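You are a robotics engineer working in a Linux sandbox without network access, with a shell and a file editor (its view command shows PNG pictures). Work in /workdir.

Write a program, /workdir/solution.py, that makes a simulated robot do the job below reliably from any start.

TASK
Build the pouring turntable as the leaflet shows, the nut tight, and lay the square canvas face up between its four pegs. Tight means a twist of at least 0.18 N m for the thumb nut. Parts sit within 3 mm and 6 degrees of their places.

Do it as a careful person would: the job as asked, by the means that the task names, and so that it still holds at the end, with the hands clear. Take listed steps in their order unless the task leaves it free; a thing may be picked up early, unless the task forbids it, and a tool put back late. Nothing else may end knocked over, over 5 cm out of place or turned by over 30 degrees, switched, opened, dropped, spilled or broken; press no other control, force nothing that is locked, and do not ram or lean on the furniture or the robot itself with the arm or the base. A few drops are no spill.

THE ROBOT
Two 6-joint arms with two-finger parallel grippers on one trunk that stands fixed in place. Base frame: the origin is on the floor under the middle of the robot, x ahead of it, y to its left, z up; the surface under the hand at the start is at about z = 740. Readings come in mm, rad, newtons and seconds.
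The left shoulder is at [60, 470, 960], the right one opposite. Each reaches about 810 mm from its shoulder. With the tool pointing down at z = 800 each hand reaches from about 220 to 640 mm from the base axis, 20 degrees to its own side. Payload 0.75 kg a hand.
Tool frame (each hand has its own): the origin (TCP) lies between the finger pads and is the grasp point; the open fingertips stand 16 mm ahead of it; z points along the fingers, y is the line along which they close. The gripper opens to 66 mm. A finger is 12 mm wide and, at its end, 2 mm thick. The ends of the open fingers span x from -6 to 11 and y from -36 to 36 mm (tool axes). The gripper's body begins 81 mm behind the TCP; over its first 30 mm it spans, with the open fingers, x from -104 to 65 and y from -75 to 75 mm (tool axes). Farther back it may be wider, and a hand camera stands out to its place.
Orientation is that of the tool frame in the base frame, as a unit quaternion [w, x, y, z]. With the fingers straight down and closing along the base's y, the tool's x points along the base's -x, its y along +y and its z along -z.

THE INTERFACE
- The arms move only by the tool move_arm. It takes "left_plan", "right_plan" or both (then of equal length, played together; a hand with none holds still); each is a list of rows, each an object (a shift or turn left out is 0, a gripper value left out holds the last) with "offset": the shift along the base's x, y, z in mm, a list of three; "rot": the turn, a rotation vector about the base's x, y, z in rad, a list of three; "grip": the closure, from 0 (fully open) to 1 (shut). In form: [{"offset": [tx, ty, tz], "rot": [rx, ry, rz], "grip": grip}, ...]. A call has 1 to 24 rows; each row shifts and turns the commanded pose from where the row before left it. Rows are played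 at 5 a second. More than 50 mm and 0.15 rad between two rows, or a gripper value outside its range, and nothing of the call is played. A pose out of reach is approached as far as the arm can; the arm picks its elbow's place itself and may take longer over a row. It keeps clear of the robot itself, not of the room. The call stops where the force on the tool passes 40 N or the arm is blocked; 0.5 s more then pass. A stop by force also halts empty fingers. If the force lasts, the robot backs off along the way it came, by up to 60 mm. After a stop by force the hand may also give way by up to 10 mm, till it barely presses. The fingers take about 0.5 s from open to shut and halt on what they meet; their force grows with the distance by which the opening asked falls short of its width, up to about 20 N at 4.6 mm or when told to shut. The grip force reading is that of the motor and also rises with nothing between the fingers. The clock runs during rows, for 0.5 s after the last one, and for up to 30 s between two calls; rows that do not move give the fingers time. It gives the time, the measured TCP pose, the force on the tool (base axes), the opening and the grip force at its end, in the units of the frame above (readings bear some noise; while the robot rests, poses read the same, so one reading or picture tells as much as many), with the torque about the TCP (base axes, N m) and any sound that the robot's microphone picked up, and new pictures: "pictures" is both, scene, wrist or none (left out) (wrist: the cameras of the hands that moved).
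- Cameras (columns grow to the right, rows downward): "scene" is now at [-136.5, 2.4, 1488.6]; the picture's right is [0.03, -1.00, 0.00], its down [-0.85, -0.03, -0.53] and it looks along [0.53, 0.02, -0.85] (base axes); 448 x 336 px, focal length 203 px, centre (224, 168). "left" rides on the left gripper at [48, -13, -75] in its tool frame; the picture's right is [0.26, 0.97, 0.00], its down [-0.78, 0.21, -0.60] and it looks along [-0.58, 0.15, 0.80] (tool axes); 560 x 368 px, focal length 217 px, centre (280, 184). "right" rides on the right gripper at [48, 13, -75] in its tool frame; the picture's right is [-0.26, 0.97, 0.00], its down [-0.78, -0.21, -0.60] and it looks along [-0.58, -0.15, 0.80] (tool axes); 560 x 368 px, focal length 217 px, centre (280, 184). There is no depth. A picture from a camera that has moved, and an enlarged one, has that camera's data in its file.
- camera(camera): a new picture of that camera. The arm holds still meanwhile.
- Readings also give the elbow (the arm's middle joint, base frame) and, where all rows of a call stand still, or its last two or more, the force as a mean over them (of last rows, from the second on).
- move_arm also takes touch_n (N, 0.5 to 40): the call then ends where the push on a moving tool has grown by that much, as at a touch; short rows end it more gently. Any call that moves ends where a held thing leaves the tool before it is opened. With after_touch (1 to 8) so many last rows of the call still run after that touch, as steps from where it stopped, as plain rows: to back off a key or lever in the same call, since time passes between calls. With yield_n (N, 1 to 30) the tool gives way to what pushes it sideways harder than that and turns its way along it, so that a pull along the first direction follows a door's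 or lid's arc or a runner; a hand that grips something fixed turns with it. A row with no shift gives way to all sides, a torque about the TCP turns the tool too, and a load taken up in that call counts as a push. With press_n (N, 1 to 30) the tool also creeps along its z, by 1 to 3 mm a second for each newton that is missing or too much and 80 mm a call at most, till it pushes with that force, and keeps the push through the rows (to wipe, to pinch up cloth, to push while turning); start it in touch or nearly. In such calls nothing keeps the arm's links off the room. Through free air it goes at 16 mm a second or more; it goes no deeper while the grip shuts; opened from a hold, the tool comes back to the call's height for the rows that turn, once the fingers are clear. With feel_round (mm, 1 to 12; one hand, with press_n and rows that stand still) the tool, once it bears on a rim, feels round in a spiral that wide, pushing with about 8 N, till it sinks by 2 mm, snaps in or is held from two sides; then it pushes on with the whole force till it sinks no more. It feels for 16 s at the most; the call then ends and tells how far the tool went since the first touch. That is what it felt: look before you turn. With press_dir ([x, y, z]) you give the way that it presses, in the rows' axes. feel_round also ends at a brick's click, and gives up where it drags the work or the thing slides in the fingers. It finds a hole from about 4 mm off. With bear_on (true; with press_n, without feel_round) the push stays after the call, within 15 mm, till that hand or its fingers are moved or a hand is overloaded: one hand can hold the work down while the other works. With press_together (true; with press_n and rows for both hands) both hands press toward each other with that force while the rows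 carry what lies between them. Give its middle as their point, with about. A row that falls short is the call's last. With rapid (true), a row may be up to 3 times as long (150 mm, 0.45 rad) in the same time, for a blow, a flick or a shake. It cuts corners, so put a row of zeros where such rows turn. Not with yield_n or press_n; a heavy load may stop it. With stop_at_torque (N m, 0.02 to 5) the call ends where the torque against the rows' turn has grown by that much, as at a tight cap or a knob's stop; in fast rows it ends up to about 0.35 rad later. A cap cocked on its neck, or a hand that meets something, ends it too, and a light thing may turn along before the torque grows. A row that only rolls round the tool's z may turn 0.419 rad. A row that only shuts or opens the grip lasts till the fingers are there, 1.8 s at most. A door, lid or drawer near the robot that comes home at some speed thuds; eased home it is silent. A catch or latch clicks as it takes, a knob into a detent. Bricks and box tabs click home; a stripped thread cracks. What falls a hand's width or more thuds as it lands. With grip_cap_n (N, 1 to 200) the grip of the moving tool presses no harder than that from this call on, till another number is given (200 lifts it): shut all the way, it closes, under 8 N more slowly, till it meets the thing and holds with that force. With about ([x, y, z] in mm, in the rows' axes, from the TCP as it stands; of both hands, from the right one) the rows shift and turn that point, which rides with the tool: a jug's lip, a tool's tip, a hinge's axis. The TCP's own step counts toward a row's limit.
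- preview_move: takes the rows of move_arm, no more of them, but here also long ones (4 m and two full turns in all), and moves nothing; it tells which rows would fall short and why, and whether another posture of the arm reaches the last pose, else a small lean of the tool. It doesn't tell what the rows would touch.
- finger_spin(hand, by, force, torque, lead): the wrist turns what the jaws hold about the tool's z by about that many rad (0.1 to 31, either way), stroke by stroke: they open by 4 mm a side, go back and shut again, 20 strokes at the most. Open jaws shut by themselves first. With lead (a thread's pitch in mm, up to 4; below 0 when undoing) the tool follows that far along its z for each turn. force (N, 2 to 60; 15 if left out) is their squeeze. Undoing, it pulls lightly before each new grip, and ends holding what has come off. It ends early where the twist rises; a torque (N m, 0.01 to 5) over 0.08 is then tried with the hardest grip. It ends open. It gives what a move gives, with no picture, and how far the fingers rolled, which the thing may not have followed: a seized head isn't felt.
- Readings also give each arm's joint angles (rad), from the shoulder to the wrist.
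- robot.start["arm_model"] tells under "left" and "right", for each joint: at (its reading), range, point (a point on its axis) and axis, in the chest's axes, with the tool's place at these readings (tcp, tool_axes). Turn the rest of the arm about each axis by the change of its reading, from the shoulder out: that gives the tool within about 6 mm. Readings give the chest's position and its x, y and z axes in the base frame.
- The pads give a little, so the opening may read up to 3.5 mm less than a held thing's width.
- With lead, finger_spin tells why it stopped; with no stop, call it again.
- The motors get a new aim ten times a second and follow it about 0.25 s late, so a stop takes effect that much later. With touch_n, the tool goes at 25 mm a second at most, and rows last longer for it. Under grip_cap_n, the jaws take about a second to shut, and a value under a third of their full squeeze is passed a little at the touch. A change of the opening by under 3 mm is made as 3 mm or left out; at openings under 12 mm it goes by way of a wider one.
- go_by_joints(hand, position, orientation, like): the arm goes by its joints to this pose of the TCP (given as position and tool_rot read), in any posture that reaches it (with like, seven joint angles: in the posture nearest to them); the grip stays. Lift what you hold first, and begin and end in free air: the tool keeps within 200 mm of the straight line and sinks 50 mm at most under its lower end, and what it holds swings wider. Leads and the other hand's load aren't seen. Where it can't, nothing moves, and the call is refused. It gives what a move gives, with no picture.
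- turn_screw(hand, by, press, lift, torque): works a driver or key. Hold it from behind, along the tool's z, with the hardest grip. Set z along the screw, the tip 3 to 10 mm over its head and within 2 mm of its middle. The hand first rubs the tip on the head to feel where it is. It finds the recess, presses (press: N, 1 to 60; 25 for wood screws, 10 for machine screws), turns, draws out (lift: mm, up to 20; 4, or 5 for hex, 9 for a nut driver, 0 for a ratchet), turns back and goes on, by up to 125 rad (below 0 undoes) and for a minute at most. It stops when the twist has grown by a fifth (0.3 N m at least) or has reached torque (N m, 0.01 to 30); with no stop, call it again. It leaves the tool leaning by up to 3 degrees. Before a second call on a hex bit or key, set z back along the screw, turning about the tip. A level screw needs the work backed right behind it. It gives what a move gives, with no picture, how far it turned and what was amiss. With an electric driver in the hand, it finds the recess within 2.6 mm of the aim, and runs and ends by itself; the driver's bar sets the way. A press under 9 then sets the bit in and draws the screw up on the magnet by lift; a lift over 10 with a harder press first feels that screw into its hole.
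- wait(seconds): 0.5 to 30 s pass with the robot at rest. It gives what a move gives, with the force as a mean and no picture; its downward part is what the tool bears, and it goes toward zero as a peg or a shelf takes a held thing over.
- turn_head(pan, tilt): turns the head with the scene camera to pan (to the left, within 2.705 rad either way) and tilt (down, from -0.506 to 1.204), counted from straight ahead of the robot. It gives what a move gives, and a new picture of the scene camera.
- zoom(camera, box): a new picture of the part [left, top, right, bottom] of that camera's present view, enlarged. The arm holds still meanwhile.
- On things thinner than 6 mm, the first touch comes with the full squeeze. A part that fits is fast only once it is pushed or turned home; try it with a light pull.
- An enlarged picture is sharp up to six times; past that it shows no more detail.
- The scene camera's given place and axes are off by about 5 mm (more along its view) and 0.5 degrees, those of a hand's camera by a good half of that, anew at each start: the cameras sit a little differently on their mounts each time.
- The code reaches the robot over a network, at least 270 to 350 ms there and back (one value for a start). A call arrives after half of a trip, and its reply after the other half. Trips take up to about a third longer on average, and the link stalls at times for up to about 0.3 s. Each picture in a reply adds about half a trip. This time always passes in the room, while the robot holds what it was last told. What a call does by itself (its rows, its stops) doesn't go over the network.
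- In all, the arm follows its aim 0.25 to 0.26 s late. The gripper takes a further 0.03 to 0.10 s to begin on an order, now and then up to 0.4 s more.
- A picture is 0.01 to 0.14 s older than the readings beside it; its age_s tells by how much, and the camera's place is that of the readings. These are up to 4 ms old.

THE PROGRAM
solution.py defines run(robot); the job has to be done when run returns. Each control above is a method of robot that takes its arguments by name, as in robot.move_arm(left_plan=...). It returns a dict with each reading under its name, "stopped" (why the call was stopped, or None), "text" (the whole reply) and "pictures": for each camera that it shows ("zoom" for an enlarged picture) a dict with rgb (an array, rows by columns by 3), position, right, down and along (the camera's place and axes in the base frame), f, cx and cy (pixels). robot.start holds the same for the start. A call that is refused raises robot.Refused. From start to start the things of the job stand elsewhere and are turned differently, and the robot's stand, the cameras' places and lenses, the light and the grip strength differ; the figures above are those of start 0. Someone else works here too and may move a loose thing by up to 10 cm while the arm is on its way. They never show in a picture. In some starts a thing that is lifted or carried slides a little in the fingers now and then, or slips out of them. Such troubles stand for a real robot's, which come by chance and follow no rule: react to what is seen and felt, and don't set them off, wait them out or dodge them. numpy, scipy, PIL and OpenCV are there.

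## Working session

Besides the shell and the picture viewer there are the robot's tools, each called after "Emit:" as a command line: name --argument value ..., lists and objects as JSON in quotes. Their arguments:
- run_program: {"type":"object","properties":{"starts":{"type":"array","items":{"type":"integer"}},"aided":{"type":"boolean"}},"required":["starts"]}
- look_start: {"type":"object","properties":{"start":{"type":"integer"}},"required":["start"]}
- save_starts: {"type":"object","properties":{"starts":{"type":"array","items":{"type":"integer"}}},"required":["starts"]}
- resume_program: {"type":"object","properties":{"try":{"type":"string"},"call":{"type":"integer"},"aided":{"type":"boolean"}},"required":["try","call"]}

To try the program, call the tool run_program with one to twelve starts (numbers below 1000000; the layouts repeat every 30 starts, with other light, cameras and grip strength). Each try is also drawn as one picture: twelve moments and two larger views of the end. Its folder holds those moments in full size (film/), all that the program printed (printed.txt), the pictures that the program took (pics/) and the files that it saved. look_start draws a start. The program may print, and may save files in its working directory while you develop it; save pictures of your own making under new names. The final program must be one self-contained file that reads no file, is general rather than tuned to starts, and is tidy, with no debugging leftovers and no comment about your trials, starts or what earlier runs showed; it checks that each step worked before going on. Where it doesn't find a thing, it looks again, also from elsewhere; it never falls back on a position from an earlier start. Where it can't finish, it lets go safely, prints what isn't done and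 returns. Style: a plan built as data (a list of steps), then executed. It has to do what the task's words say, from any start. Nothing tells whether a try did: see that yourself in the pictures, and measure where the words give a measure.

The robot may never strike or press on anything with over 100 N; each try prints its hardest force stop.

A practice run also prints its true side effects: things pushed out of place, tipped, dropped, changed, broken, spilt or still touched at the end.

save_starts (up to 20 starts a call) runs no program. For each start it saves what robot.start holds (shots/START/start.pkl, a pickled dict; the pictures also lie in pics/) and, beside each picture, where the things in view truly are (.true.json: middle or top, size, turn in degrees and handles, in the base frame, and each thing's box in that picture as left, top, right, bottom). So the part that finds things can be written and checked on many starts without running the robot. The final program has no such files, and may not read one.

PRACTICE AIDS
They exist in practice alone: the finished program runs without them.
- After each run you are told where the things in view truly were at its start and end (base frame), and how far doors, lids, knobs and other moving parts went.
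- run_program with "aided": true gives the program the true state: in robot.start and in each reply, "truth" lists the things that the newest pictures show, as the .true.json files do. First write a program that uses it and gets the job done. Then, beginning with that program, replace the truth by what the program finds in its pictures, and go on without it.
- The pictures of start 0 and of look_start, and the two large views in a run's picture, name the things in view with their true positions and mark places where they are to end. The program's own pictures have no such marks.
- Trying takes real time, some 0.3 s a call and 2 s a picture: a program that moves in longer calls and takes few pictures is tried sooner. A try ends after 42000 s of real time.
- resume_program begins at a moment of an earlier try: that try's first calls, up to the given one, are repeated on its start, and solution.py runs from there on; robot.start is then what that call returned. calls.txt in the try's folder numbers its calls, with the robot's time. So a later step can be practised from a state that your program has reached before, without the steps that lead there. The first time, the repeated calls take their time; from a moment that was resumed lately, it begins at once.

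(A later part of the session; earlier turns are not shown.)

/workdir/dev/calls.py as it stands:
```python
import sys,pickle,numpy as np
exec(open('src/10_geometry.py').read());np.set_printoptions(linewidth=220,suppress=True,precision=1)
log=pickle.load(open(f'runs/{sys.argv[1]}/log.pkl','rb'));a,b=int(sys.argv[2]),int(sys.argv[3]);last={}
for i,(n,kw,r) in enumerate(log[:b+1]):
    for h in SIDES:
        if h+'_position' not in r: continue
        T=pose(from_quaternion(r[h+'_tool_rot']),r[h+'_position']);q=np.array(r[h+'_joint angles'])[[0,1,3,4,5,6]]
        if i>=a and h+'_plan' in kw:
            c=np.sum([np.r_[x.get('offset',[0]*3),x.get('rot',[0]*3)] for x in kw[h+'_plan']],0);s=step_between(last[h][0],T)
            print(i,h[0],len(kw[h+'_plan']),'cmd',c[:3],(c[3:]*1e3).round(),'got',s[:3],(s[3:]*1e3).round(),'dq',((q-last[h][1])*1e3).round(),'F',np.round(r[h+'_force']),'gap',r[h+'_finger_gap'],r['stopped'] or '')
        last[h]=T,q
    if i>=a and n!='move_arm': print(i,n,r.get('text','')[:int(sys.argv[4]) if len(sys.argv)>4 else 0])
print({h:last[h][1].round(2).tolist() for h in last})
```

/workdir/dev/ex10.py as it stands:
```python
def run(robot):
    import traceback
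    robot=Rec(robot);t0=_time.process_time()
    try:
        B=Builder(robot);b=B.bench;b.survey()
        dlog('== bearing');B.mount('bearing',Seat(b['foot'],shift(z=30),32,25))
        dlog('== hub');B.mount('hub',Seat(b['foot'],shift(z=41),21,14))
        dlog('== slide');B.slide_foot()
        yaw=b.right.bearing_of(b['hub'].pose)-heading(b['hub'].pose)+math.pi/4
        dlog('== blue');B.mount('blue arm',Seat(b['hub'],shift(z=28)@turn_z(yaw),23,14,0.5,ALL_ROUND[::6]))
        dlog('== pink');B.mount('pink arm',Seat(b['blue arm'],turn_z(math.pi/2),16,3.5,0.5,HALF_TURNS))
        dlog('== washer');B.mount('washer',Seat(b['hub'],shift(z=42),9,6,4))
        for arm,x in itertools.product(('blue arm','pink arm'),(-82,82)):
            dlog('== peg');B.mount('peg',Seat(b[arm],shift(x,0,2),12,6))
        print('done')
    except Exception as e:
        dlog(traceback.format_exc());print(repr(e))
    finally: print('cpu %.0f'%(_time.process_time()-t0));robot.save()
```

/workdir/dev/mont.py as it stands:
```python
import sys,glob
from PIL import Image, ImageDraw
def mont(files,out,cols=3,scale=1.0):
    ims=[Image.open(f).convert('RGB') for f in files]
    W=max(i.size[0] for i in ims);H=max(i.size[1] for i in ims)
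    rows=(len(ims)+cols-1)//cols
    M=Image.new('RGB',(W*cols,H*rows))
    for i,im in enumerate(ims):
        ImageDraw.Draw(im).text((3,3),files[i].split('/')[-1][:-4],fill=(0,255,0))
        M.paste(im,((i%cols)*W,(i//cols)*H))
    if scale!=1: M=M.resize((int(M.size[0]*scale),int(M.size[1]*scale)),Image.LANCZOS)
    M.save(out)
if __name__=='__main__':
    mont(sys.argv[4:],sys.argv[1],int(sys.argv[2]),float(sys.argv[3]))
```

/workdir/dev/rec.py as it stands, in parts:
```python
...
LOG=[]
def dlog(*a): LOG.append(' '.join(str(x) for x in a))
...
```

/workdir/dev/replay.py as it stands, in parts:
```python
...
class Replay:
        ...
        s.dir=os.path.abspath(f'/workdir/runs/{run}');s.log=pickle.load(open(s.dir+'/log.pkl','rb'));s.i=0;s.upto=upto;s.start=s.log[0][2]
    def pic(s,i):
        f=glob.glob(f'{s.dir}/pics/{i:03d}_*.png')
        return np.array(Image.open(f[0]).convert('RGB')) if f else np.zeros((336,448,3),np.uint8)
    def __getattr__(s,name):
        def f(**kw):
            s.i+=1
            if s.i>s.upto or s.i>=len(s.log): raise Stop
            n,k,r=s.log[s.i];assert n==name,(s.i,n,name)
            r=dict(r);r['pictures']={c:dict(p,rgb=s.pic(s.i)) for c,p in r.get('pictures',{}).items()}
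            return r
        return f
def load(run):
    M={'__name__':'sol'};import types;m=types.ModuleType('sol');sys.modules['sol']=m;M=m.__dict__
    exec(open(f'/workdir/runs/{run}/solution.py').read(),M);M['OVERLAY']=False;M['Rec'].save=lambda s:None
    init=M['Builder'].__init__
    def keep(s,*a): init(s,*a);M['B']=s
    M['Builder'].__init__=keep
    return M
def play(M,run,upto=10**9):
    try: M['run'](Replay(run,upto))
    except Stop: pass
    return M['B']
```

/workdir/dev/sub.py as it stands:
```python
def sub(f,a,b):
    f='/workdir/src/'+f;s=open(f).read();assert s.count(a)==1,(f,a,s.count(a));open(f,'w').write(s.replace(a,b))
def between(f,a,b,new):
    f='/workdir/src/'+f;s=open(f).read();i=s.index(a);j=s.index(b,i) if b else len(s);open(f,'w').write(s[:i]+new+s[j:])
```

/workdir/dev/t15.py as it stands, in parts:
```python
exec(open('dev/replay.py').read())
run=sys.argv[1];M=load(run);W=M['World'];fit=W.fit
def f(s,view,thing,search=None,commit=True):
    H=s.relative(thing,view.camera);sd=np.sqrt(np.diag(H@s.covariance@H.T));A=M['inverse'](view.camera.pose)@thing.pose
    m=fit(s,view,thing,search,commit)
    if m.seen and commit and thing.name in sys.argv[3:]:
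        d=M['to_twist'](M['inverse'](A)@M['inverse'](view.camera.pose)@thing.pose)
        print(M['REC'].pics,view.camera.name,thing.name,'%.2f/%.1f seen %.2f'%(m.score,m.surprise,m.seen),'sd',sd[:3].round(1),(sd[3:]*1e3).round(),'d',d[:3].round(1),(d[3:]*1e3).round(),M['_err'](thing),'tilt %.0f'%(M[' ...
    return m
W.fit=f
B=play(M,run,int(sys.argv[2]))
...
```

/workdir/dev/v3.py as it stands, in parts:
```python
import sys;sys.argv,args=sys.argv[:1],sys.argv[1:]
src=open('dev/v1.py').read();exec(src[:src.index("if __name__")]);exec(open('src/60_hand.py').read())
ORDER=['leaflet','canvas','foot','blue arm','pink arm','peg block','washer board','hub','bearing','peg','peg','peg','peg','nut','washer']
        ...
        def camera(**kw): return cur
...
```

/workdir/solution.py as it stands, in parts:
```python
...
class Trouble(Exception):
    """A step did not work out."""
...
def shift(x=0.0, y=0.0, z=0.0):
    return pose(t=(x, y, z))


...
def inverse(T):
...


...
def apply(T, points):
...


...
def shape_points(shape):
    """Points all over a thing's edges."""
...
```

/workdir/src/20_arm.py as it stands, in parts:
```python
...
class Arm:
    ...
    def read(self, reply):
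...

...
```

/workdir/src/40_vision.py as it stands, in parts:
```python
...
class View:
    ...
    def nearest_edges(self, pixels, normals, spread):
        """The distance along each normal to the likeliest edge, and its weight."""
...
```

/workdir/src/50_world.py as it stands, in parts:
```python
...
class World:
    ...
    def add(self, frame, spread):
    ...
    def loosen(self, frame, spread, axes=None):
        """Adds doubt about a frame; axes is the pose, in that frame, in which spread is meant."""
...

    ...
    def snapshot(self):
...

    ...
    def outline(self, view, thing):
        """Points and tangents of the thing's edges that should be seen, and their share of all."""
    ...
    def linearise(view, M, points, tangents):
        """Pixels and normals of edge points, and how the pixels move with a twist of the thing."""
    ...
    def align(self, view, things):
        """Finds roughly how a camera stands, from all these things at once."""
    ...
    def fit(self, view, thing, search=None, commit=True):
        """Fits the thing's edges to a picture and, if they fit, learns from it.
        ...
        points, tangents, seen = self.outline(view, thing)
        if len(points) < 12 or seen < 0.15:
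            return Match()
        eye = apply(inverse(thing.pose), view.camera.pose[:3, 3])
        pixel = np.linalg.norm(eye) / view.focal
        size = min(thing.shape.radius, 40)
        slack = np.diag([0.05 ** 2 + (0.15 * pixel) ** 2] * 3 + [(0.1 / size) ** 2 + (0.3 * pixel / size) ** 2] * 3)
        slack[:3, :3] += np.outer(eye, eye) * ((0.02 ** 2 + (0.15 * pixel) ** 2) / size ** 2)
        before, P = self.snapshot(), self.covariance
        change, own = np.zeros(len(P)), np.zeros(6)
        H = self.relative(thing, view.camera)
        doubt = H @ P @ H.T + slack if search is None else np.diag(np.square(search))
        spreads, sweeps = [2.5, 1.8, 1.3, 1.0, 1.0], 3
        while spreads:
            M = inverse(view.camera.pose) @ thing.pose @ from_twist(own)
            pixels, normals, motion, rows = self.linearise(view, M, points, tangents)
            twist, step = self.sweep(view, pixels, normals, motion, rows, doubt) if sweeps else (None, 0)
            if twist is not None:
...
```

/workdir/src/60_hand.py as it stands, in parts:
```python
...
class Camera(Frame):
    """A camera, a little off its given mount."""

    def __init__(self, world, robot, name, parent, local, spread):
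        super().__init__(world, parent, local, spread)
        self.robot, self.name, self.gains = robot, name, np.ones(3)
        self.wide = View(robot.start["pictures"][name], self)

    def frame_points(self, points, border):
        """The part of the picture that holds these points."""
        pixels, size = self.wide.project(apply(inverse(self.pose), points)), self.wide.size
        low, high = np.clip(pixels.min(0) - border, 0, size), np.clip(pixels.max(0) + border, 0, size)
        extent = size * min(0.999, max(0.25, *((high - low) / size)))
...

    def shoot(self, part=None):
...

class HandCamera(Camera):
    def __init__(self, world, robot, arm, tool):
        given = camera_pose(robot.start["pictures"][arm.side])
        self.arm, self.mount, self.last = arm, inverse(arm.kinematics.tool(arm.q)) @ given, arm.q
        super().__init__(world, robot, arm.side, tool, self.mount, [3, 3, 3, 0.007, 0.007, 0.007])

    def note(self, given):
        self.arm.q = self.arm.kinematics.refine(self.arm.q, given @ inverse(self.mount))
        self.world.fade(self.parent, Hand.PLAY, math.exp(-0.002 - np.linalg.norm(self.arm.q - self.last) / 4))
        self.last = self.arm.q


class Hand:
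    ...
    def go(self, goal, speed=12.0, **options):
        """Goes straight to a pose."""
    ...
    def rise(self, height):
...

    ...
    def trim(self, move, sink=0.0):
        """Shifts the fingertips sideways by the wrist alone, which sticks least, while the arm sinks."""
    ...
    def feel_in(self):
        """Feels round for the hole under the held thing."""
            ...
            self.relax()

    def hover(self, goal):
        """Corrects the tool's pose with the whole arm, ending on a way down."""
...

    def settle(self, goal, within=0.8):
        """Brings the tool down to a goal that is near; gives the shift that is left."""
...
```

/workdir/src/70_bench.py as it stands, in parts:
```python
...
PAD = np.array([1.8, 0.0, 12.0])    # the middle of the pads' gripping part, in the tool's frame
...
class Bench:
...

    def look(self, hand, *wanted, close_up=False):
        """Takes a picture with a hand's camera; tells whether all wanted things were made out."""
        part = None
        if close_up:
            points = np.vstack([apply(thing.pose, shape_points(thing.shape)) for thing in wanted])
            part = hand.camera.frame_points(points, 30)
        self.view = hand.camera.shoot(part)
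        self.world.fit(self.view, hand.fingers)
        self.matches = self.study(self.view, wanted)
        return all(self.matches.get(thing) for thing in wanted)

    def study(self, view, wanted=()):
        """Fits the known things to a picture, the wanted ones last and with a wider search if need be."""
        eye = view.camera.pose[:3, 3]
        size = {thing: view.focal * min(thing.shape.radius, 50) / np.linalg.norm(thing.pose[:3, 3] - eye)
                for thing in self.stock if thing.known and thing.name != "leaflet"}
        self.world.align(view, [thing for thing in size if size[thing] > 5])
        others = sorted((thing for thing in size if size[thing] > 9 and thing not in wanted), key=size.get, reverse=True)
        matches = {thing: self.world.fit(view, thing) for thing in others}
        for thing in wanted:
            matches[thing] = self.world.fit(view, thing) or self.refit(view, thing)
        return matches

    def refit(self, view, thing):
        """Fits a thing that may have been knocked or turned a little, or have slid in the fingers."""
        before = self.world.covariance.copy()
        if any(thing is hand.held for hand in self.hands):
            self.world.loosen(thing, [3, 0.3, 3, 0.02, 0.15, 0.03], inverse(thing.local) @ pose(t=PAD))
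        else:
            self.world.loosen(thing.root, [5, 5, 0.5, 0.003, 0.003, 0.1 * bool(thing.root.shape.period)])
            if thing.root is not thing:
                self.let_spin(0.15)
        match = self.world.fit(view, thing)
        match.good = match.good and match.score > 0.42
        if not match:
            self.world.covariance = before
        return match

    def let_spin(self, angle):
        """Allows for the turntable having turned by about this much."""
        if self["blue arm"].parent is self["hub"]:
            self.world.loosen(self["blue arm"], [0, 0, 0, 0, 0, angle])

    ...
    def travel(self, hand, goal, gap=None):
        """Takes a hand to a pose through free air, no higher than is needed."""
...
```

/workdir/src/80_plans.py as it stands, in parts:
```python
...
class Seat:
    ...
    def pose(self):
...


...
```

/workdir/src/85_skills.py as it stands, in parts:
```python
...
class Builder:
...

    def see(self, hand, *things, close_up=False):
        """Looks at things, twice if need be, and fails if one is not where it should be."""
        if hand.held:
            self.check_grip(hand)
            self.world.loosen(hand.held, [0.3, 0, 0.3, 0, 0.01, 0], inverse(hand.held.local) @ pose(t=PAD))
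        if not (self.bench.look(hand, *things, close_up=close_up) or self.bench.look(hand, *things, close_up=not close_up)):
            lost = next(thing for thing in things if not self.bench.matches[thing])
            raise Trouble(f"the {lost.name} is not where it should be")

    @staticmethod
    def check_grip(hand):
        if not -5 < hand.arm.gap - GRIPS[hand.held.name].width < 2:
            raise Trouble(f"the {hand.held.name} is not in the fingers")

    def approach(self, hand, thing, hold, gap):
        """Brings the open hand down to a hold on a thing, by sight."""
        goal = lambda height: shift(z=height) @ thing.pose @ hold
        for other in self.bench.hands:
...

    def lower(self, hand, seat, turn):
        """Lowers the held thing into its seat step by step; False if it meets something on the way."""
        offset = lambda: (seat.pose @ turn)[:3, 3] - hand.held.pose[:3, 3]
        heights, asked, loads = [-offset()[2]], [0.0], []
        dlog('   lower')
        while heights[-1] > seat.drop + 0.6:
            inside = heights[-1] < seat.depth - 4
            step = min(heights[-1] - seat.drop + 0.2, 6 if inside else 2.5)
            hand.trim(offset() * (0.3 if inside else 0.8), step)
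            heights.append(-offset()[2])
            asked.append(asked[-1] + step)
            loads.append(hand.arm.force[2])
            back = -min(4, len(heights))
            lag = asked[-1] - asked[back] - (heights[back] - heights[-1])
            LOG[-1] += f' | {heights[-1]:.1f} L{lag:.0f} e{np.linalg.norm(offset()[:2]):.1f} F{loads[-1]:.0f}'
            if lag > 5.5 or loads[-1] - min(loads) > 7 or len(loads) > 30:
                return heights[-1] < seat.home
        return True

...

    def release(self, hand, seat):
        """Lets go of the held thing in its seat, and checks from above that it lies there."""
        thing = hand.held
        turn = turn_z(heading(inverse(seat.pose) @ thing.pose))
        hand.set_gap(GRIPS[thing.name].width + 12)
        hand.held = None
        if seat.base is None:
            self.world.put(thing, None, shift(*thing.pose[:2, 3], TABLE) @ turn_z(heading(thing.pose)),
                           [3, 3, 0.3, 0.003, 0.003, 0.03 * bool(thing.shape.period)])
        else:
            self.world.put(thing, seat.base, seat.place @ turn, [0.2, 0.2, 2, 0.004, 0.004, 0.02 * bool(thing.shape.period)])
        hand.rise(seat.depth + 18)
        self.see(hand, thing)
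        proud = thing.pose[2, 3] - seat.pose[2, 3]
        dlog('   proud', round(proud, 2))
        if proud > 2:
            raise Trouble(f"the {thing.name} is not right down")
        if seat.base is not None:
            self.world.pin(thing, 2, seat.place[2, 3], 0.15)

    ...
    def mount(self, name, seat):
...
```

```bash
cd /workdir; python3 - <<'EOF'
s=open('dev/replay.py').read()
i=s.index('    def pic(');j=s.index('    def __getattr__')
s=s[:i]+"""    def pic(s,i):
        k=sum(len(r.get('pictures') or ()) for _,_,r in s.log[1:i])
        f=sorted((f for f in glob.glob(f'{s.dir}/pics/*.png') if '/000_' not in f),key=lambda f:int(f.split('/')[-1].split('_')[0]))
        return np.array(Image.open(f[k]).convert('RGB'))
"""+s[j:]
open('dev/replay.py','w').write(s)
EOF
python3 dev/t15.py 023_start13 120 foot fingers
```

```text
4 scene foot 0.48/3.6 seen 1.00 sd [25.9 26.2  3.3] [7. 6. 9.] d [6.9 0.9 3.5] [  0. -11.   0.] (-18.1,-1.2,0.0) tilt 3
4 scene foot 0.49/2.7 seen 0.82 sd [2.  0.5 2.6] [6. 6. 9.] d [-1.3 -0.4  1.9] [ 0. -6.  0.] (-23.0,-1.5,0.1) tilt 4
5 left fingers 0.90/0.8 seen 1.00 sd [3.  3.1 3. ] [7. 7. 7.] d [ 1.9  0.6 -1.3] [1. 1. 0.]  tilt 3126
5 left foot 0.58/2.3 seen 1.00 sd [2.4 0.8 2.3] [10. 10. 13.] d [4.3 0.6 1. ] [-5. -1. 17.] (-16.7,-5.5,0.1) tilt 4
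6 left fingers 0.85/0.4 seen 1.00 sd [0.2 0.2 0.3] [5. 5. 4.] d [ 0. -0.  0.] [ 0. -1.  1.]  tilt 2591
7 left fingers 0.93/0.8 seen 1.00 sd [0.1 0.1 0.3] [4. 4. 4.] d [-0.  -0.  -0.1] [ 1. -0. -0.]  tilt 2927
7 left foot 0.62/0.5 seen 0.27 sd [1.2 1.  1.9] [7. 8. 8.] d [ 0.   0.4 -0.5] [1. 2. 0.] (-13.1,-6.1,-0.0) tilt 5
8 right fingers 0.88/0.8 seen 1.00 sd [3.  3.1 3. ] [7. 7. 7.] d [ 0.8 -2.  -0.5] [-1.  0.  2.]  tilt 3124
8 right foot 0.76/1.6 seen 0.83 sd [1.4 1.  2.4] [11. 10.  7.] d [0.9 0.  1.3] [ 6.  2. -3.] (-12.2,-4.7,-0.0) tilt 5
9 right fingers 0.90/0.3 seen 1.00 sd [0.2 0.2 0.4] [6. 6. 4.] d [ 0.   0.  -0.1] [ 0. -0. -0.]  tilt 2596
10 right fingers 0.85/0.2 seen 1.00 sd [0.1 0.1 0.3] [4. 4. 4.] d [-0.  0.  0.] [ 0. -0. -0.]  tilt 2920
11 left fingers 0.82/0.6 seen 1.00 sd [0.1 0.1 0.3] [3. 3. 4.] d [-0.   0.   0.1] [ 0. -0.  0.]  tilt 3010
12 left fingers 0.76/0.5 seen 1.00 sd [0.1 0.1 0.2] [3. 3. 3.] d [-0.   0.   0.1] [ 0. -0.  0.]  tilt 2992
13 left fingers 0.56/1.4 seen 0.76 sd [0.1 0.1 0.2] [3. 3. 3.] d [-0.1  0.   0.1] [ 0.  0. -0.]  tilt 3013
13 left foot 0.49/0.8 seen 0.52 sd [0.9 0.9 1.2] [5. 5. 6.] d [ 0.5  0.1 -0.4] [1. 0. 1.] (-9.8,-3.3,-0.1) tilt 5
14 left fingers 0.43/1.2 seen 0.76 sd [0.1 0.1 0.2] [3. 2. 3.] d [-0.  -0.   0.1] [-0.  0. -1.]  tilt 3000
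14 left foot 0.61/1.8 seen 0.50 sd [0.3 0.3 0.6] [4. 4. 6.] d [ 0.3  0.2 -0.2] [1. 4. 0.] (-9.7,-3.4,-0.1) tilt 4
15 left fingers 0.36/1.2 seen 0.77 sd [0.1 0.1 0.2] [3. 2. 3.] d [-0. -0.  0.] [-1.  0. -1.]  tilt 2978
15 left foot 0.74/1.5 seen 0.48 sd [0.4 0.3 0.4] [3. 4. 6.] d [-0.3  0.2  0.2] [-0.  2.  1.] (-9.6,-3.5,-0.1) tilt 4
16 left fingers 0.71/0.9 seen 1.00 sd [0.1 0.1 0.2] [3. 2. 2.] d [ 0.  0. -0.] [ 0. -0.  0.]  tilt 2984
16 left foot 0.72/1.3 seen 0.66 sd [0.3 0.3 0.4] [3. 3. 6.] d [ 0.3 -0.2 -0.1] [0. 1. 0.] (-9.5,-3.5,-0.0) tilt 3
17 left fingers 0.82/0.5 seen 1.00 sd [0.1 0.1 0.2] [2. 2. 2.] d [-0.  0.  0.] [0. 0. 0.]  tilt 3051
17 left foot 0.67/2.7 seen 0.26 sd [1.3 1.5 1.2] [5. 5. 6.] d [ 2.   2.8 -0.4] [2. 2. 3.] (-8.8,-3.8,-0.0) tilt 3
18 left fingers 0.77/0.6 seen 1.00 sd [0.1 0.1 0.1] [2. 2. 2.] d [-0.  0.  0.] [ 0. -0.  0.]  tilt 2995
18 left foot 0.63/2.3 seen 0.24 sd [0.6 0.6 0.7] [3. 4. 5.] d [0.4 0.6 0.5] [0. 0. 1.] (-7.3,-3.3,0.0) tilt 2
19 left fingers 0.84/0.5 seen 0.60 sd [0.1 0.1 0.1] [2. 2. 2.] d [0. 0. 0.] [ 0. -0.  0.]  tilt 2997
19 left foot 0.50/1.5 seen 0.27 sd [0.4 0.4 0.6] [3. 3. 5.] d [ 0.4 -0.3 -0.3] [-1. -2. -1.] (-6.4,-2.9,-0.1) tilt 2
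20 left fingers 0.78/1.0 seen 0.59 sd [0.1 0.  0.1] [2. 2. 2.] d [-0.   0.   0.1] [0. 0. 0.]  tilt 2984
20 left foot 0.40/1.7 seen 0.27 sd [0.4 0.4 0.5] [3. 3. 5.] d [ 0.5 -0.2 -0.2] [-0. -2. -1.] (-6.1,-2.9,-0.2) tilt 3
21 left fingers 0.66/0.7 seen 0.59 sd [0.1 0.  0.1] [2. 2. 2.] d [-0.  0.  0.] [0. 0. 0.]  tilt 2959
21 left foot 0.56/2.1 seen 0.23 sd [0.4 0.3 0.4] [3. 3. 5.] d [ 0.6 -0.1 -0.2] [-0. -1. -1.] (-5.9,-2.9,-0.2) tilt 4
22 left fingers 0.80/0.8 seen 1.00 sd [0.1 0.  0.1] [2. 2. 2.] d [ 0. -0. -0.] [0. 0. 0.]  tilt 3003
22 left foot 0.67/2.6 seen 0.31 sd [0.4 0.3 0.4] [3. 3. 5.] d [ 0.8 -0.3 -0. ] [-1. -1. -0.] (-5.7,-2.8,-0.2) tilt 4
23 left fingers 0.81/0.3 seen 1.00 sd [0.  0.  0.1] [2. 2. 2.] d [-0.  0.  0.] [ 0. -0.  0.]  tilt 2978
23 left foot 0.73/0.6 seen 0.43 sd [0.7 0.7 0.6] [3. 3. 6.] d [ 0.3  0.2 -0.2] [ 0. -0. -0.] (-5.5,-2.9,-0.2) tilt 2
24 left fingers 0.79/0.4 seen 1.00 sd [0.  0.  0.1] [2. 2. 2.] d [-0.  0.  0.] [ 0.  0. -0.]  tilt 2991
24 left foot 0.71/0.7 seen 0.26 sd [0.3 0.3 0.4] [3. 3. 5.] d [0.1 0.1 0.2] [ 0.  0. -0.] (-5.4,-2.9,-0.3) tilt 2
25 left fingers 0.87/0.4 seen 1.00 sd [0.  0.  0.1] [2. 2. 2.] d [ 0. -0. -0.] [0. 0. 0.]  tilt 3011
25 left foot 0.73/3.0 seen 0.44 sd [4.  4.1 0.5] [2. 3. 5.] d [ 4.8 11.   0.2] [ 0. -0. -2.] (-4.1,-2.0,-0.3) tilt 2
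26 right fingers 0.69/0.5 seen 1.00 sd [0.1 0.1 0.3] [3. 3. 4.] d [-0.  -0.   0.1] [-0.  0.  0.]  tilt 2833
26 right foot 0.55/1.0 seen 0.25 sd [0.9 0.7 0.9] [4. 3. 5.] d [0.3 0.1 0.2] [ 0.  0. -1.] (-4.3,-1.7,-0.2) tilt 2
cpu 18
left [ -5.37   0.3    0.9    2.41   7.21  -8.46 -13.8    1.34  -8.8 ] [ 0.15 -0.71 -0.12 -3.35 -0.99 -5.74] [-1.14  0.44  1.57 -2.89  1.41  0.19]
right [-1.57 -1.72  1.06  3.71 -1.22  6.   -2.13 -8.52 25.52] [ 0.86  0.   -0.17  0.49 -0.11  0.31] [ 2.33 -0.05  0.48  0.84 -1.91 -2.57]
```

```bash
cd /workdir; python3 - <<'EOF'
import json,collections
S=collections.defaultdict(set)
for s in range(20):
    for c in ['scene','left','right']:
        for t in json.load(open(f'shots/{s}/pics/000_{c}.true.json'))['things']: S[t['name']].add(tuple(t['size']))
for k,v in S.items(): print(k,v)
EOF
cat > dev/t16.py <<'EOF'
exec(open('dev/replay.py').read())
import cv2
run=sys.argv[1];M=load(run);B=play(M,run,int(sys.argv[2]));b=B.bench;w=b.world;v=b.view;t=b[sys.argv[3]]
P,T,seen=w.outline(v,t);u,n,_,rows=w.linearise(v,M['inverse'](v.camera.pose)@t.pose,P,T);d,ww=v.nearest_edges(u,n,3)
for p,a,dd,x in list(zip(P,u,d,ww))[::2]: print(p.round(),a.round(),round(dd,1),round(x,2),end=' ; ')
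print();print('eye',M['apply'](M['inverse'](t.pose),v.camera.pose[:3,3]),v.focal)
im=cv2.resize(v.rgb.astype(np.uint8),None,fx=2.5,fy=2.5,interpolation=cv2.INTER_CUBIC);im=(255*(im/255.)**.6).astype(np.uint8)
for a in u: cv2.circle(im,(int((a[0]+.5)*2.5),int((a[1]+.5)*2.5)),1,(0,255,0),-1)
cv2.imwrite('/tmp/m.png',im[:600,:,::-1])
EOF
python3 dev/t16.py 023_start13 75 foot
```

```text
spindle foot {(140.0, 140.0, 62.0)}
thrust bearing {(35.0, 35.0, 11.0)}
turntable hub {(48.0, 48.0, 51.0)}
blue cross arm {(200.0, 30.0, 14.0)}
steel washer {(24.0, 24.0, 2.0)}
canvas peg {(28.0, 28.0, 38.0)}
square blank canvas {(150.0, 150.0, 17.0)}
thumb nut {(27.0, 27.0, 11.0)}
peg block {(210.0, 40.0, 16.0)}
washer board {(110.0, 56.0, 16.0)}
canvas stand block {(60.0, 130.0, 40.0)}
pink cross arm {(200.0, 30.0, 14.0)}
leaflet {(420.0, 193.0, 265.0)}
cpu 16
[67. 22. 10.] [365. 213.] 1.0 0.6 ; [62. 33. 10.] [382. 198.] 1.0 0.65 ; [55. 44. 10.] [399. 181.] 1.0 0.64 ; [46. 53. 10.] [413. 159.] 0.3 0.71 ; [36. 60. 10.] [424. 135.] -0.4 0.67 ; [25. 66. 10.] [432. 107.] -0.7 0.65 ; [12. 69. 10.] [435.  76.] -1.6 0.6 ; [ 0. 70. 10.] [432.  43.] -2.5 0.5 ; [-12.  69.  10.] [423.  10.] -3.9 0.28 ; [-64. -28.  10.] [131.  21.] 0.4 0.28 ; [-58. -39.  10.] [124.  54.] -0.5 0.47 ; [-51. -48.  10.] [123.  85.] -2.1 0.62 ; [-41. -57.  10.] [127. 115.] -1.6 0.69 ; [-30. -63.  10.] [135. 141.] -0.6 0.75 ; [-19. -67.  10.] [146. 164.] -0.0 0.78 ; 
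eye [-52.72  32.11 156.91] 308.5
```

View /tmp/m.png

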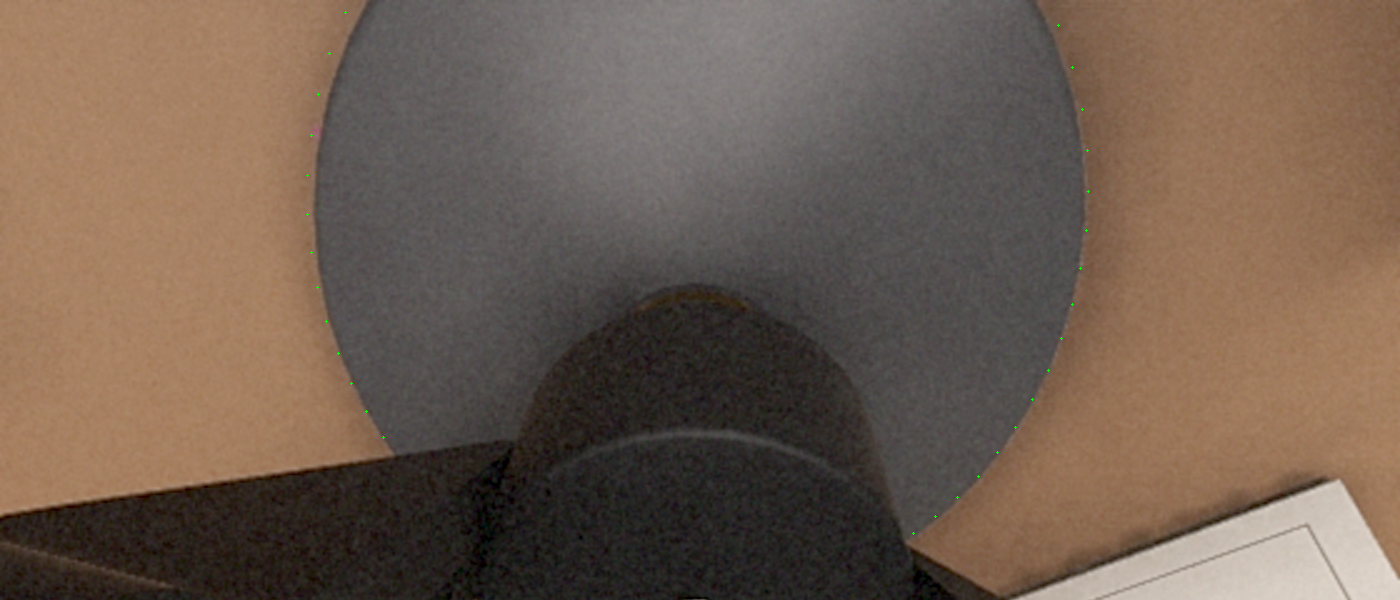

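```bash
cd /workdir; cat > /tmp/e.py <<'EOF'
exec(open('/workdir/dev/sub.py').read())
sub('50_world.py','''        before, P = self.snapshot(), self.covariance
        change, own''','''        slack += np.diag(np.square(view.camera.SLACK))
        before, P = self.snapshot(), self.covariance
        change, own''')
sub('60_hand.py','''    """A camera, a little off its given mount."""
''','''    """A camera, a little off its given mount."""

    SLACK = [4, 4, 1, 0.01, 0.01, 0.02]     # how far a fit to one of its pictures may be off
''')
sub('60_hand.py','''class HandCamera(Camera):
''','''class HandCamera(Camera):
    SLACK = [0] * 6

''')
sub('60_hand.py','math.exp(-0.002 - np.linalg.norm(self.arm.q - self.last) / 4)','math.exp(-0.03 - np.linalg.norm(self.arm.q - self.last) / 3)')
between('70_bench.py','    def look(self','    def let_spin','''    def look(self, hand, *wanted, close_up=False):
        """Takes a picture with a hand's camera; tells how the things fit it."""
        part = None
        if close_up:
            points = np.vstack([apply(thing.pose, shape_points(thing.shape)) for thing in wanted])
            part = hand.camera.frame_points(points, 30)
        self.view = hand.camera.shoot(part)
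        self.world.fit(self.view, hand.fingers)
        return self.study(self.view, wanted)

    def study(self, view, wanted=()):
        """Fits the known things to a picture, the wanted ones last and with more care."""
        eye = view.camera.pose[:3, 3]
        size = {thing: view.focal * min(thing.shape.radius, 50) / np.linalg.norm(thing.pose[:3, 3] - eye)
                for thing in self.stock if thing.known and thing.name != "leaflet"}
        for thing in size:
            if thing.parent is None:
                self.world.loosen(thing, [0.1, 0.1, 0, 0, 0, 0.001 * bool(thing.shape.period)])
        self.world.align(view, [thing for thing in size if size[thing] > 5])
        others = sorted((thing for thing in size if size[thing] > 9 and thing not in wanted), key=size.get, reverse=True)
        matches = {thing: self.world.fit(view, thing) for thing in others}
        return matches | {thing: self.fit_with_care(view, thing) for thing in wanted}

    def fit_with_care(self, view, thing):
        """Fits a thing, and takes it to have moved a little if it then fits clearly better."""
        plain = self.world.fit(view, thing, commit=False)
        if plain.seen > 0.2 and (plain.score < 0.62 or not plain):
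            before = self.world.covariance.copy()
            if any(thing is hand.held for hand in self.hands):
                self.world.loosen(thing, [3, 0.3, 3, 0.02, 0.15, 0.03], inverse(thing.local) @ pose(t=PAD))
            elif thing.parent is None:
                self.world.loosen(thing, [5, 5, 0.5, 0.003, 0.003, 0.1 * bool(thing.shape.period)])
            elif thing.name in ("blue arm", "pink arm", "peg", "canvas"):
                self.let_spin(0.15)
            loose = self.world.fit(view, thing, commit=False)
            if not loose or loose.score < max(0.5, plain.score + 0.08 * bool(plain)):
                self.world.covariance = before
        return self.world.fit(view, thing)

''')
between('85_skills.py','    def see(self','    @staticmethod','''    def see(self, hand, *things, close_up=False):
        """Looks at things, twice if need be, and fails if one is not where it should be.

        A mounted thing may be hidden, so long as the foot is made out.
        """
        if hand.held:
            self.check_grip(hand)
            self.world.loosen(hand.held, [0.3, 0, 0.3, 0, 0.01, 0], inverse(hand.held.local) @ pose(t=PAD))
        wanted = list(dict.fromkeys(one for thing in things for one in (thing.root, thing)))
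        for zoomed in (close_up, not close_up):
            matches = self.bench.look(hand, *wanted, close_up=zoomed)
            lost = [thing for thing in things if not (matches[thing] or matches[thing].seen < 0.4 and matches[thing.root])]
            if not lost:
                return matches
        raise Trouble(f"the {lost[0].name} is not where it should be")

''')
between('85_skills.py','    def lower(self','    def release','''    def lower(self, hand, seat, turn, glide):
        """Lowers the held thing into its seat step by step; False if it meets something on the way.

        glide is the upward force that the arm's friction shows on a free way down.
        """
        offset = lambda: (seat.pose @ turn)[:3, 3] - hand.held.pose[:3, 3]
        heights = [-offset()[2]]
        dlog('   lower', round(glide))
        while heights[-1] > seat.drop + 0.6:
            inside = heights[-1] < seat.depth - 4
            hand.trim(offset() * (0.3 if inside else 0.8), min(heights[-1] - seat.drop + 0.5, 5 if inside else 2.5))
            heights.append(-offset()[2])
            LOG[-1] += f' | {heights[-1]:.1f} e{np.linalg.norm(offset()[:2]):.1f} F{hand.arm.force[2]:.0f}'
            if hand.arm.force[2] > glide + 4.5 or (len(heights) > 5 and heights[-6] - heights[-1] < 2):
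                return heights[-1] < seat.home
        return True

    def insert(self, move, seat):
        """Carries the held thing to its seat and lowers it in."""
        hand, thing = move.hand, move.thing
        goal = lambda height: shift(z=height) @ seat.pose @ move.turn @ inverse(thing.local)
        both = [thing] if seat.base is None else [seat.base, thing]
        self.bench.travel(hand, goal(seat.depth + 30))
        for _ in range(4):
            self.see(hand, *both)
            hand.go(goal(seat.depth + 12))
            glide = max(hand.arm.force[2], 1.0)
            hand.hover(goal(seat.depth + 10))
            self.see(hand, *both, close_up=True)
            hand.settle(goal(seat.depth + 3), 0.6)
            went_in = self.lower(hand, seat, move.turn, glide)
            if not went_in and seat.base is not None:
                hand.feel_in()
                dlog('   felt', (inverse(seat.pose) @ thing.pose)[:3, 3])
                went_in = self.lower(hand, seat, move.turn, glide)
            self.bench.let_spin(0.02)
            if went_in:
                self.see(hand, *both)
                miss = (inverse(seat.pose) @ thing.pose)[:3, 3]
                dlog('   miss', miss)
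                if miss[2] < seat.home + 0.5 and math.hypot(*miss[:2]) < 3:
                    return
            hand.rise(seat.depth + 30 - (thing.pose[2, 3] - seat.pose[2, 3]))
        raise Trouble(f"the {thing.name} does not go into its place")

''')
EOF
python3 /tmp/e.py; cat src/*.py dev/rec.py dev/ex10.py > solution.py
cat > dev/lg.sh <<'EOF'
#!/bin/bash
# lg.sh run [from-pattern] [width]
sed -n "/${2:-== bearing}/,\$p" /workdir/runs/$1/log.txt | grep -v "^  File\|^     *[~^]\|^    [a-zA-Z]\|Traceback" | sed 's/stopped in row //; s/; the commanded pose is now the measured one//; s/, or is held from two sides//' | cut -c1-${3:-230}
EOF
chmod +x dev/lg.sh
```

```text
(no output)
```

Emit:
run_program --starts '[1,13]' --aided true

```text
start 1: the program ran to its end; ended at 254 s after 158 calls; force stops 0; side effects: none; picture: runs/024_start1/film.png
truly, at the start (base frame, mm): spindle foot middle [344.0, -26.0, 771.0], turned -52.0 degrees; thrust bearing middle [523.0, -56.0, 745.0], turned -89.0 degrees; turntable hub middle [344.0, 352.0, 765.0], turned -14.0 degrees; blue cross arm middle [320.0, -379.0, 747.0], turned -89.0 degrees; pink cross arm middle [247.0, -329.0, 747.0], turned -87.0 degrees; steel washer middle [555.0, -243.0, 757.0], turned -82.0 degrees; canvas peg middle [385.0, -186.0, 763.0], turned -86.0 degrees; canvas peg middle [388.0, -240.0, 763.0], turned -86.0 degrees; canvas peg middle [392.0, -295.0, 763.0], turned -86.0 degrees; canvas peg middle [396.0, -350.0, 763.0], turned -86.0 degrees; square blank canvas middle [337.0, 189.0, 788.0], turned -84.0 degrees; thumb nut middle [563.0, -297.0, 753.0], turned -82.0 degrees; peg block middle [390.0, -268.0, 748.0], turned -86.0 degrees; canvas stand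 block middle [337.0, 189.0, 760.0], turned -84.0 degrees; washer board middle [559.0, -273.0, 748.0], turned -82.0 degrees; leaflet middle [664.0, 65.0, 873.0], turned -91.0 degrees
truly, at the end (base frame, mm): spindle foot middle [344.0, -26.0, 771.0], turned -52.0 degrees; turntable hub middle [344.0, -26.0, 806.0], turned -59.0 degrees; blue cross arm middle [344.0, -26.0, 816.0], turned -168.0 degrees; pink cross arm middle [247.0, -329.0, 747.0], turned -87.0 degrees; steel washer middle [555.0, -243.0, 757.0], turned -82.0 degrees; canvas peg middle [385.0, -186.0, 763.0], turned -86.0 degrees; canvas peg middle [388.0, -240.0, 763.0], turned -86.0 degrees; canvas peg middle [392.0, -295.0, 763.0], turned -86.0 degrees; canvas peg middle [396.0, -350.0, 763.0], turned -86.0 degrees; square blank canvas middle [337.0, 189.0, 788.0], turned -84.0 degrees; thumb nut middle [563.0, -297.0, 753.0], turned -82.0 degrees; canvas stand block middle [337.0, 189.0, 760.0], turned -84.0 degrees; peg block middle [390.0, -268.0, 748.0], turned -86.0 degrees; leaflet middle [664.0, 65.0, 873.0], turned -91.0 degrees; washer board middle [559.0, -273.0, 748.0], turned -82.0 degrees
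Trouble('the pink arm cannot be brought to its place')
cpu 14

start 13: the program ran to its end; ended at 202 s after 116 calls; force stops 0; side effects: spin hub is still touched; picture: runs/024_start13/film.png
truly, at the start (base frame, mm): spindle foot middle [465.0, 104.0, 771.0], turned 169.0 degrees; turntable hub middle [285.0, 132.0, 765.0], turned 19.0 degrees; blue cross arm middle [287.0, -177.0, 747.0], turned -88.0 degrees; pink cross arm middle [204.0, -212.0, 747.0], turned -92.0 degrees; steel washer middle [469.0, -90.0, 757.0], turned -113.0 degrees; canvas peg middle [355.0, -42.0, 763.0], turned -88.0 degrees; canvas peg middle [356.0, -97.0, 763.0], turned -88.0 degrees; canvas peg middle [358.0, -152.0, 763.0], turned -88.0 degrees; canvas peg middle [320.0, -403.0, 759.0], turned -130.0 degrees; square blank canvas middle [422.0, 315.0, 788.0], turned -88.0 degrees; thumb nut middle [435.0, -151.0, 753.0], turned 164.0 degrees; peg block middle [357.0, -124.0, 748.0], turned -88.0 degrees; washer board middle [457.0, -118.0, 748.0], turned -113.0 degrees; canvas stand block middle [422.0, 315.0, 760.0], turned -88.0 degrees; leaflet middle [668.0, 5.0, 873.0], turned -88.0 degrees
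truly, at the end (base frame, mm): spindle foot middle [309.0, 93.0, 772.0], turned 172.0 degrees; turntable hub middle [306.0, 93.0, 815.0], turned 37.0 degrees; blue cross arm middle [287.0, -177.0, 747.0], turned -88.0 degrees; pink cross arm middle [204.0, -212.0, 747.0], turned -92.0 degrees; steel washer middle [469.0, -90.0, 757.0], turned -113.0 degrees; canvas peg middle [355.0, -42.0, 763.0], turned -88.0 degrees; canvas peg middle [356.0, -97.0, 763.0], turned -88.0 degrees; canvas peg middle [358.0, -152.0, 763.0], turned -88.0 degrees; canvas peg middle [320.0, -403.0, 759.0], turned -130.0 degrees; square blank canvas middle [422.0, 315.0, 788.0], turned -88.0 degrees; thumb nut middle [435.0, -151.0, 753.0], turned 164.0 degrees; peg block middle [357.0, -124.0, 748.0], turned -88.0 degrees; canvas stand block middle [422.0, 315.0, 760.0], turned -88.0 degrees; washer board middle [457.0, -118.0, 748.0], turned -113.0 degrees; leaflet middle [668.0, 5.0, 873.0], turned -88.0 degrees
Trouble('the hub is not where it should be')
cpu 14
```

```bash
cd /workdir; dev/lg.sh 024_start1 "== blue"; dev/lg.sh 024_start13; python3 dev/calls.py 024_start13 104 116; ls runs/024_start13/ov* | tail -4 | xargs python3 dev/mont.py /tmp/m.png 2 1
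```

```text
== blue
move blue arm right 0.11 lean 0.0
#128 pic26 right: foot 0.73/0.7(0.6,-3.9,0.5), *blue arm 0.83/0.3(-1.1,-5.0,-0.1)
#132 pic27 right: foot 0.93/0.7(0.5,-3.9,0.5), *blue arm 0.81/0.9(-1.2,-4.9,-0.1)
#141 pic28 right: *foot 0.78/0.6(0.5,-3.9,0.5), *hub! 0.00/0.0(0.5,-4.0,0.9), *blue arm 0.84/2.8(1.7,-4.1,0.1)
#143 pic29 right: *foot 0.72/0.5(0.5,-3.9,0.5), *hub! 0.00/0.0(0.5,-3.9,0.9), *blue arm 0.83/0.5(1.4,-3.8,0.5)
   lower 1 | 23.5 e0.3 F2 | 21.9 e0.3 F3 | 18.8 e0.6 F2 | 14.9 e0.6 F2 | 10.0 e0.4 F3 | 4.6 e0.6 F2 | 0.6 e0.5 F2
#155 pic30 right: *foot 0.78/0.2(0.5,-3.8,0.5), *hub 0.81/1.2(0.6,-3.9,0.9), *blue arm 0.83/0.3(1.0,-3.8,0.5)
   miss [ 0.04 -0.47  0.05]
#158 pic31 right: *foot 0.79/0.1(0.6,-3.8,0.5), *blue arm 0.83/1.0(0.8,-3.8,0.3)
   proud -0.06
== pink
<run_path>.Trouble: the pink arm cannot be brought to its place

== bearing
move bearing left 0.56 lean 0.15
#28 pic11 left: *bearing 0.86/0.8(-4.3,-1.4,0.6)
#31 pic12 left: *bearing 0.86/0.6(-3.9,-1.6,0.6)
#41 pic13 left: *foot 0.66/0.6(-3.7,-2.2,0.2), *bearing 0.55/3.2(-3.8,-2.0,0.8)
#43 pic14 left: *foot 0.65/0.7(-3.5,-2.2,0.2), *bearing 0.60/0.8(-3.4,-2.1,0.8)
   lower 1 | 31.3 e0.5 F6
#53 STOPPED 1 (left hand): it sank and bears again
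   felt [-0.31  1.37  0.38]
   lower 1
#54 pic15 left: *foot 0.61/1.0(-3.5,-2.2,0.3), *bearing 0.62/1.0(-3.0,-1.6,0.4)
   miss [ 0.49 -0.38  0.63]
#57 pic16 left: *foot 0.72/0.3(-3.5,-2.2,0.3), *bearing 0.80/0.4(-3.4,-2.2,0.3)
   proud 0.47
== hub
move hub left 0.31 lean 0.15
#61 pic17 left: foot 0.70/1.3(-3.2,-2.1,0.4), *hub 0.70/1.5(-4.0,-1.0,0.2)
#65 pic18 left: foot 0.65/0.5(-3.1,-2.0,0.4), *hub 0.64/1.2(-3.9,-1.0,0.2)
#73 pic19 left: *foot 0.75/0.5(-3.0,-2.0,0.4), *hub 0.62/0.7(-2.6,-1.5,-0.1)
#76 pic20 left: *foot 0.72/0.4(-3.0,-2.0,0.4), *hub 0.58/0.6(-2.4,-1.5,0.2)
   lower 2 | 21.7 e1.0 F3 | 19.8 e0.1 F2 | 17.0 e0.3 F2 | 12.1 e0.3 F4 | 7.4 e0.4 F1 | 2.6 e0.1 F3 | 0.1 e0.3 F4
#87 pic21 left: *foot 0.73/0.6(-3.0,-2.0,0.4), *hub 0.50/0.5(-2.6,-1.5,-0.1)
   miss [ 0.34  0.21 -0.04]
#90 pic22 left: *foot 0.73/0.3(-2.9,-2.0,0.4), *hub 0.60/0.8(-2.9,-2.0,0.2)
   proud -0.76
== slide
shove left [-172.02  -31.99    0.  ]
#93 pic23 left: *foot 0.73/0.3(-3.0,-2.0,0.4), *hub 0.57/0.8(-3.0,-1.9,0.8)
#100 pic24 left: *foot 0.71/0.5(-3.0,-2.0,0.4), *hub 0.58/1.4(-3.0,-2.0,0.7)
#115 pic25 left: *foot 0.70/2.0(-2.1,-2.2,-0.6), *hub! 0.23/2.7(-0.2,-2.1,-8.2)
#116 pic26 left: *foot 0.68/1.8(-2.0,-2.3,-0.5), *hub! 0.14/1.7(0.9,-2.2,-8.2)
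<run_path>.Trouble: the hub is not where it should be

104 l 1 cmd [-0.6  0.4 -4.1] [ 2.  3. -0.] got [ 0.7 -0.4 -0.5] [-3. -3.  0.] dq [ 0.  0. -2.  0. -5.  0.] F [ 1. -1.  3.] gap 63.0 
105 l 1 cmd [-1.2  0.7 -4.1] [ 4.  6. -1.] got [-2.4  0.7 -5.9] [ 5. 12. -1.] dq [ 0. 10.  4.  5. -2. -1.] F [-4.  3.  1.] gap 63.0 
106 l 1 cmd [ 0.8  0.1 -1.3] [ 1. -4.  1.] got [-0.1  0.  -0.3] [ 1.  1. -3.] dq [ 0.  0.  0.  0.  2. -4.] F [-2.  1.  2.] gap 63.0 
107 l 1 cmd [ 0.9  0.1 -1.1] [ 1. -4.  1.] got [ 3.1  0.2 -0.2] [ -0. -15.   4.] dq [  0.   0.   1. -10. -14.   7.] F [ 2. -1.  2.] gap 63.0 
108 l 1 cmd [-1.7 -0.1 -1. ] [-0.  9. -1.] got [-1.3 -1.5  0. ] [-8.  6. -2.] dq [ 0.  0.  0. 12.  0. -5.] F [ 1. -2.  3.] gap 63.0 
109 l 2 cmd [0 0 0] [0. 0. 0.] got [-1.6 -0.8 -0.2] [-2.  4. -2.] dq [ 2.  0.  0.  4.  2. -3.] F [ 0. -1.  4.] gap 45.0 
110 l 24 cmd [-157.   -27.3   -4.3] [  5.   9. -10.] got [-115.9   -5.1    0.2] [  3. -29.  53.] dq [ 192. -239.  456.  -56. -248.  261.] F [19. -2.  3.] gap 45.0 
111 l 4 cmd [-26.2  -4.5  -0. ] [-1. -0. -0.] got [-24.1  -6.7   0. ] [-2.  2.  4.] dq [ 52. -24.  45.  -9. -23.  61.] F [19. -1.  3.] gap 45.0 
112 l 2 cmd [ 9.1  1.5 -6.5] [7. 5. 8.] got [ 0.  -0.1 -0.1] [ 0. -0. -7.] dq [ 0.  0.  0.  0.  0. -7.] F [ 6. 10. 12.] gap 45.0 
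113 l 2 cmd [0 0 0] [0. 0. 0.] got [-11.8  -5.9  -5.4] [  8.  14. -18.] dq [25. 12.  0. 11.  0.  0.] F [6. 3. 5.] gap 65.9 
114 l 7 cmd [ 1.8 -2.3 55.3] [-18. -13.   1.] got [-15.6   7.5  18.8] [ 58.  48. -12.] dq [ 17. -40. -12.   3. 127.   9.] F [  5.  -2. -20.] gap 65.9 
115 camera 
116 zoom 
{'left': [0.99, 0.49, 1.71, 0.05, 0.88, -0.43], 'right': [0.07, -0.24, 2.08, 0.03, 1.32, 0.05]}
```

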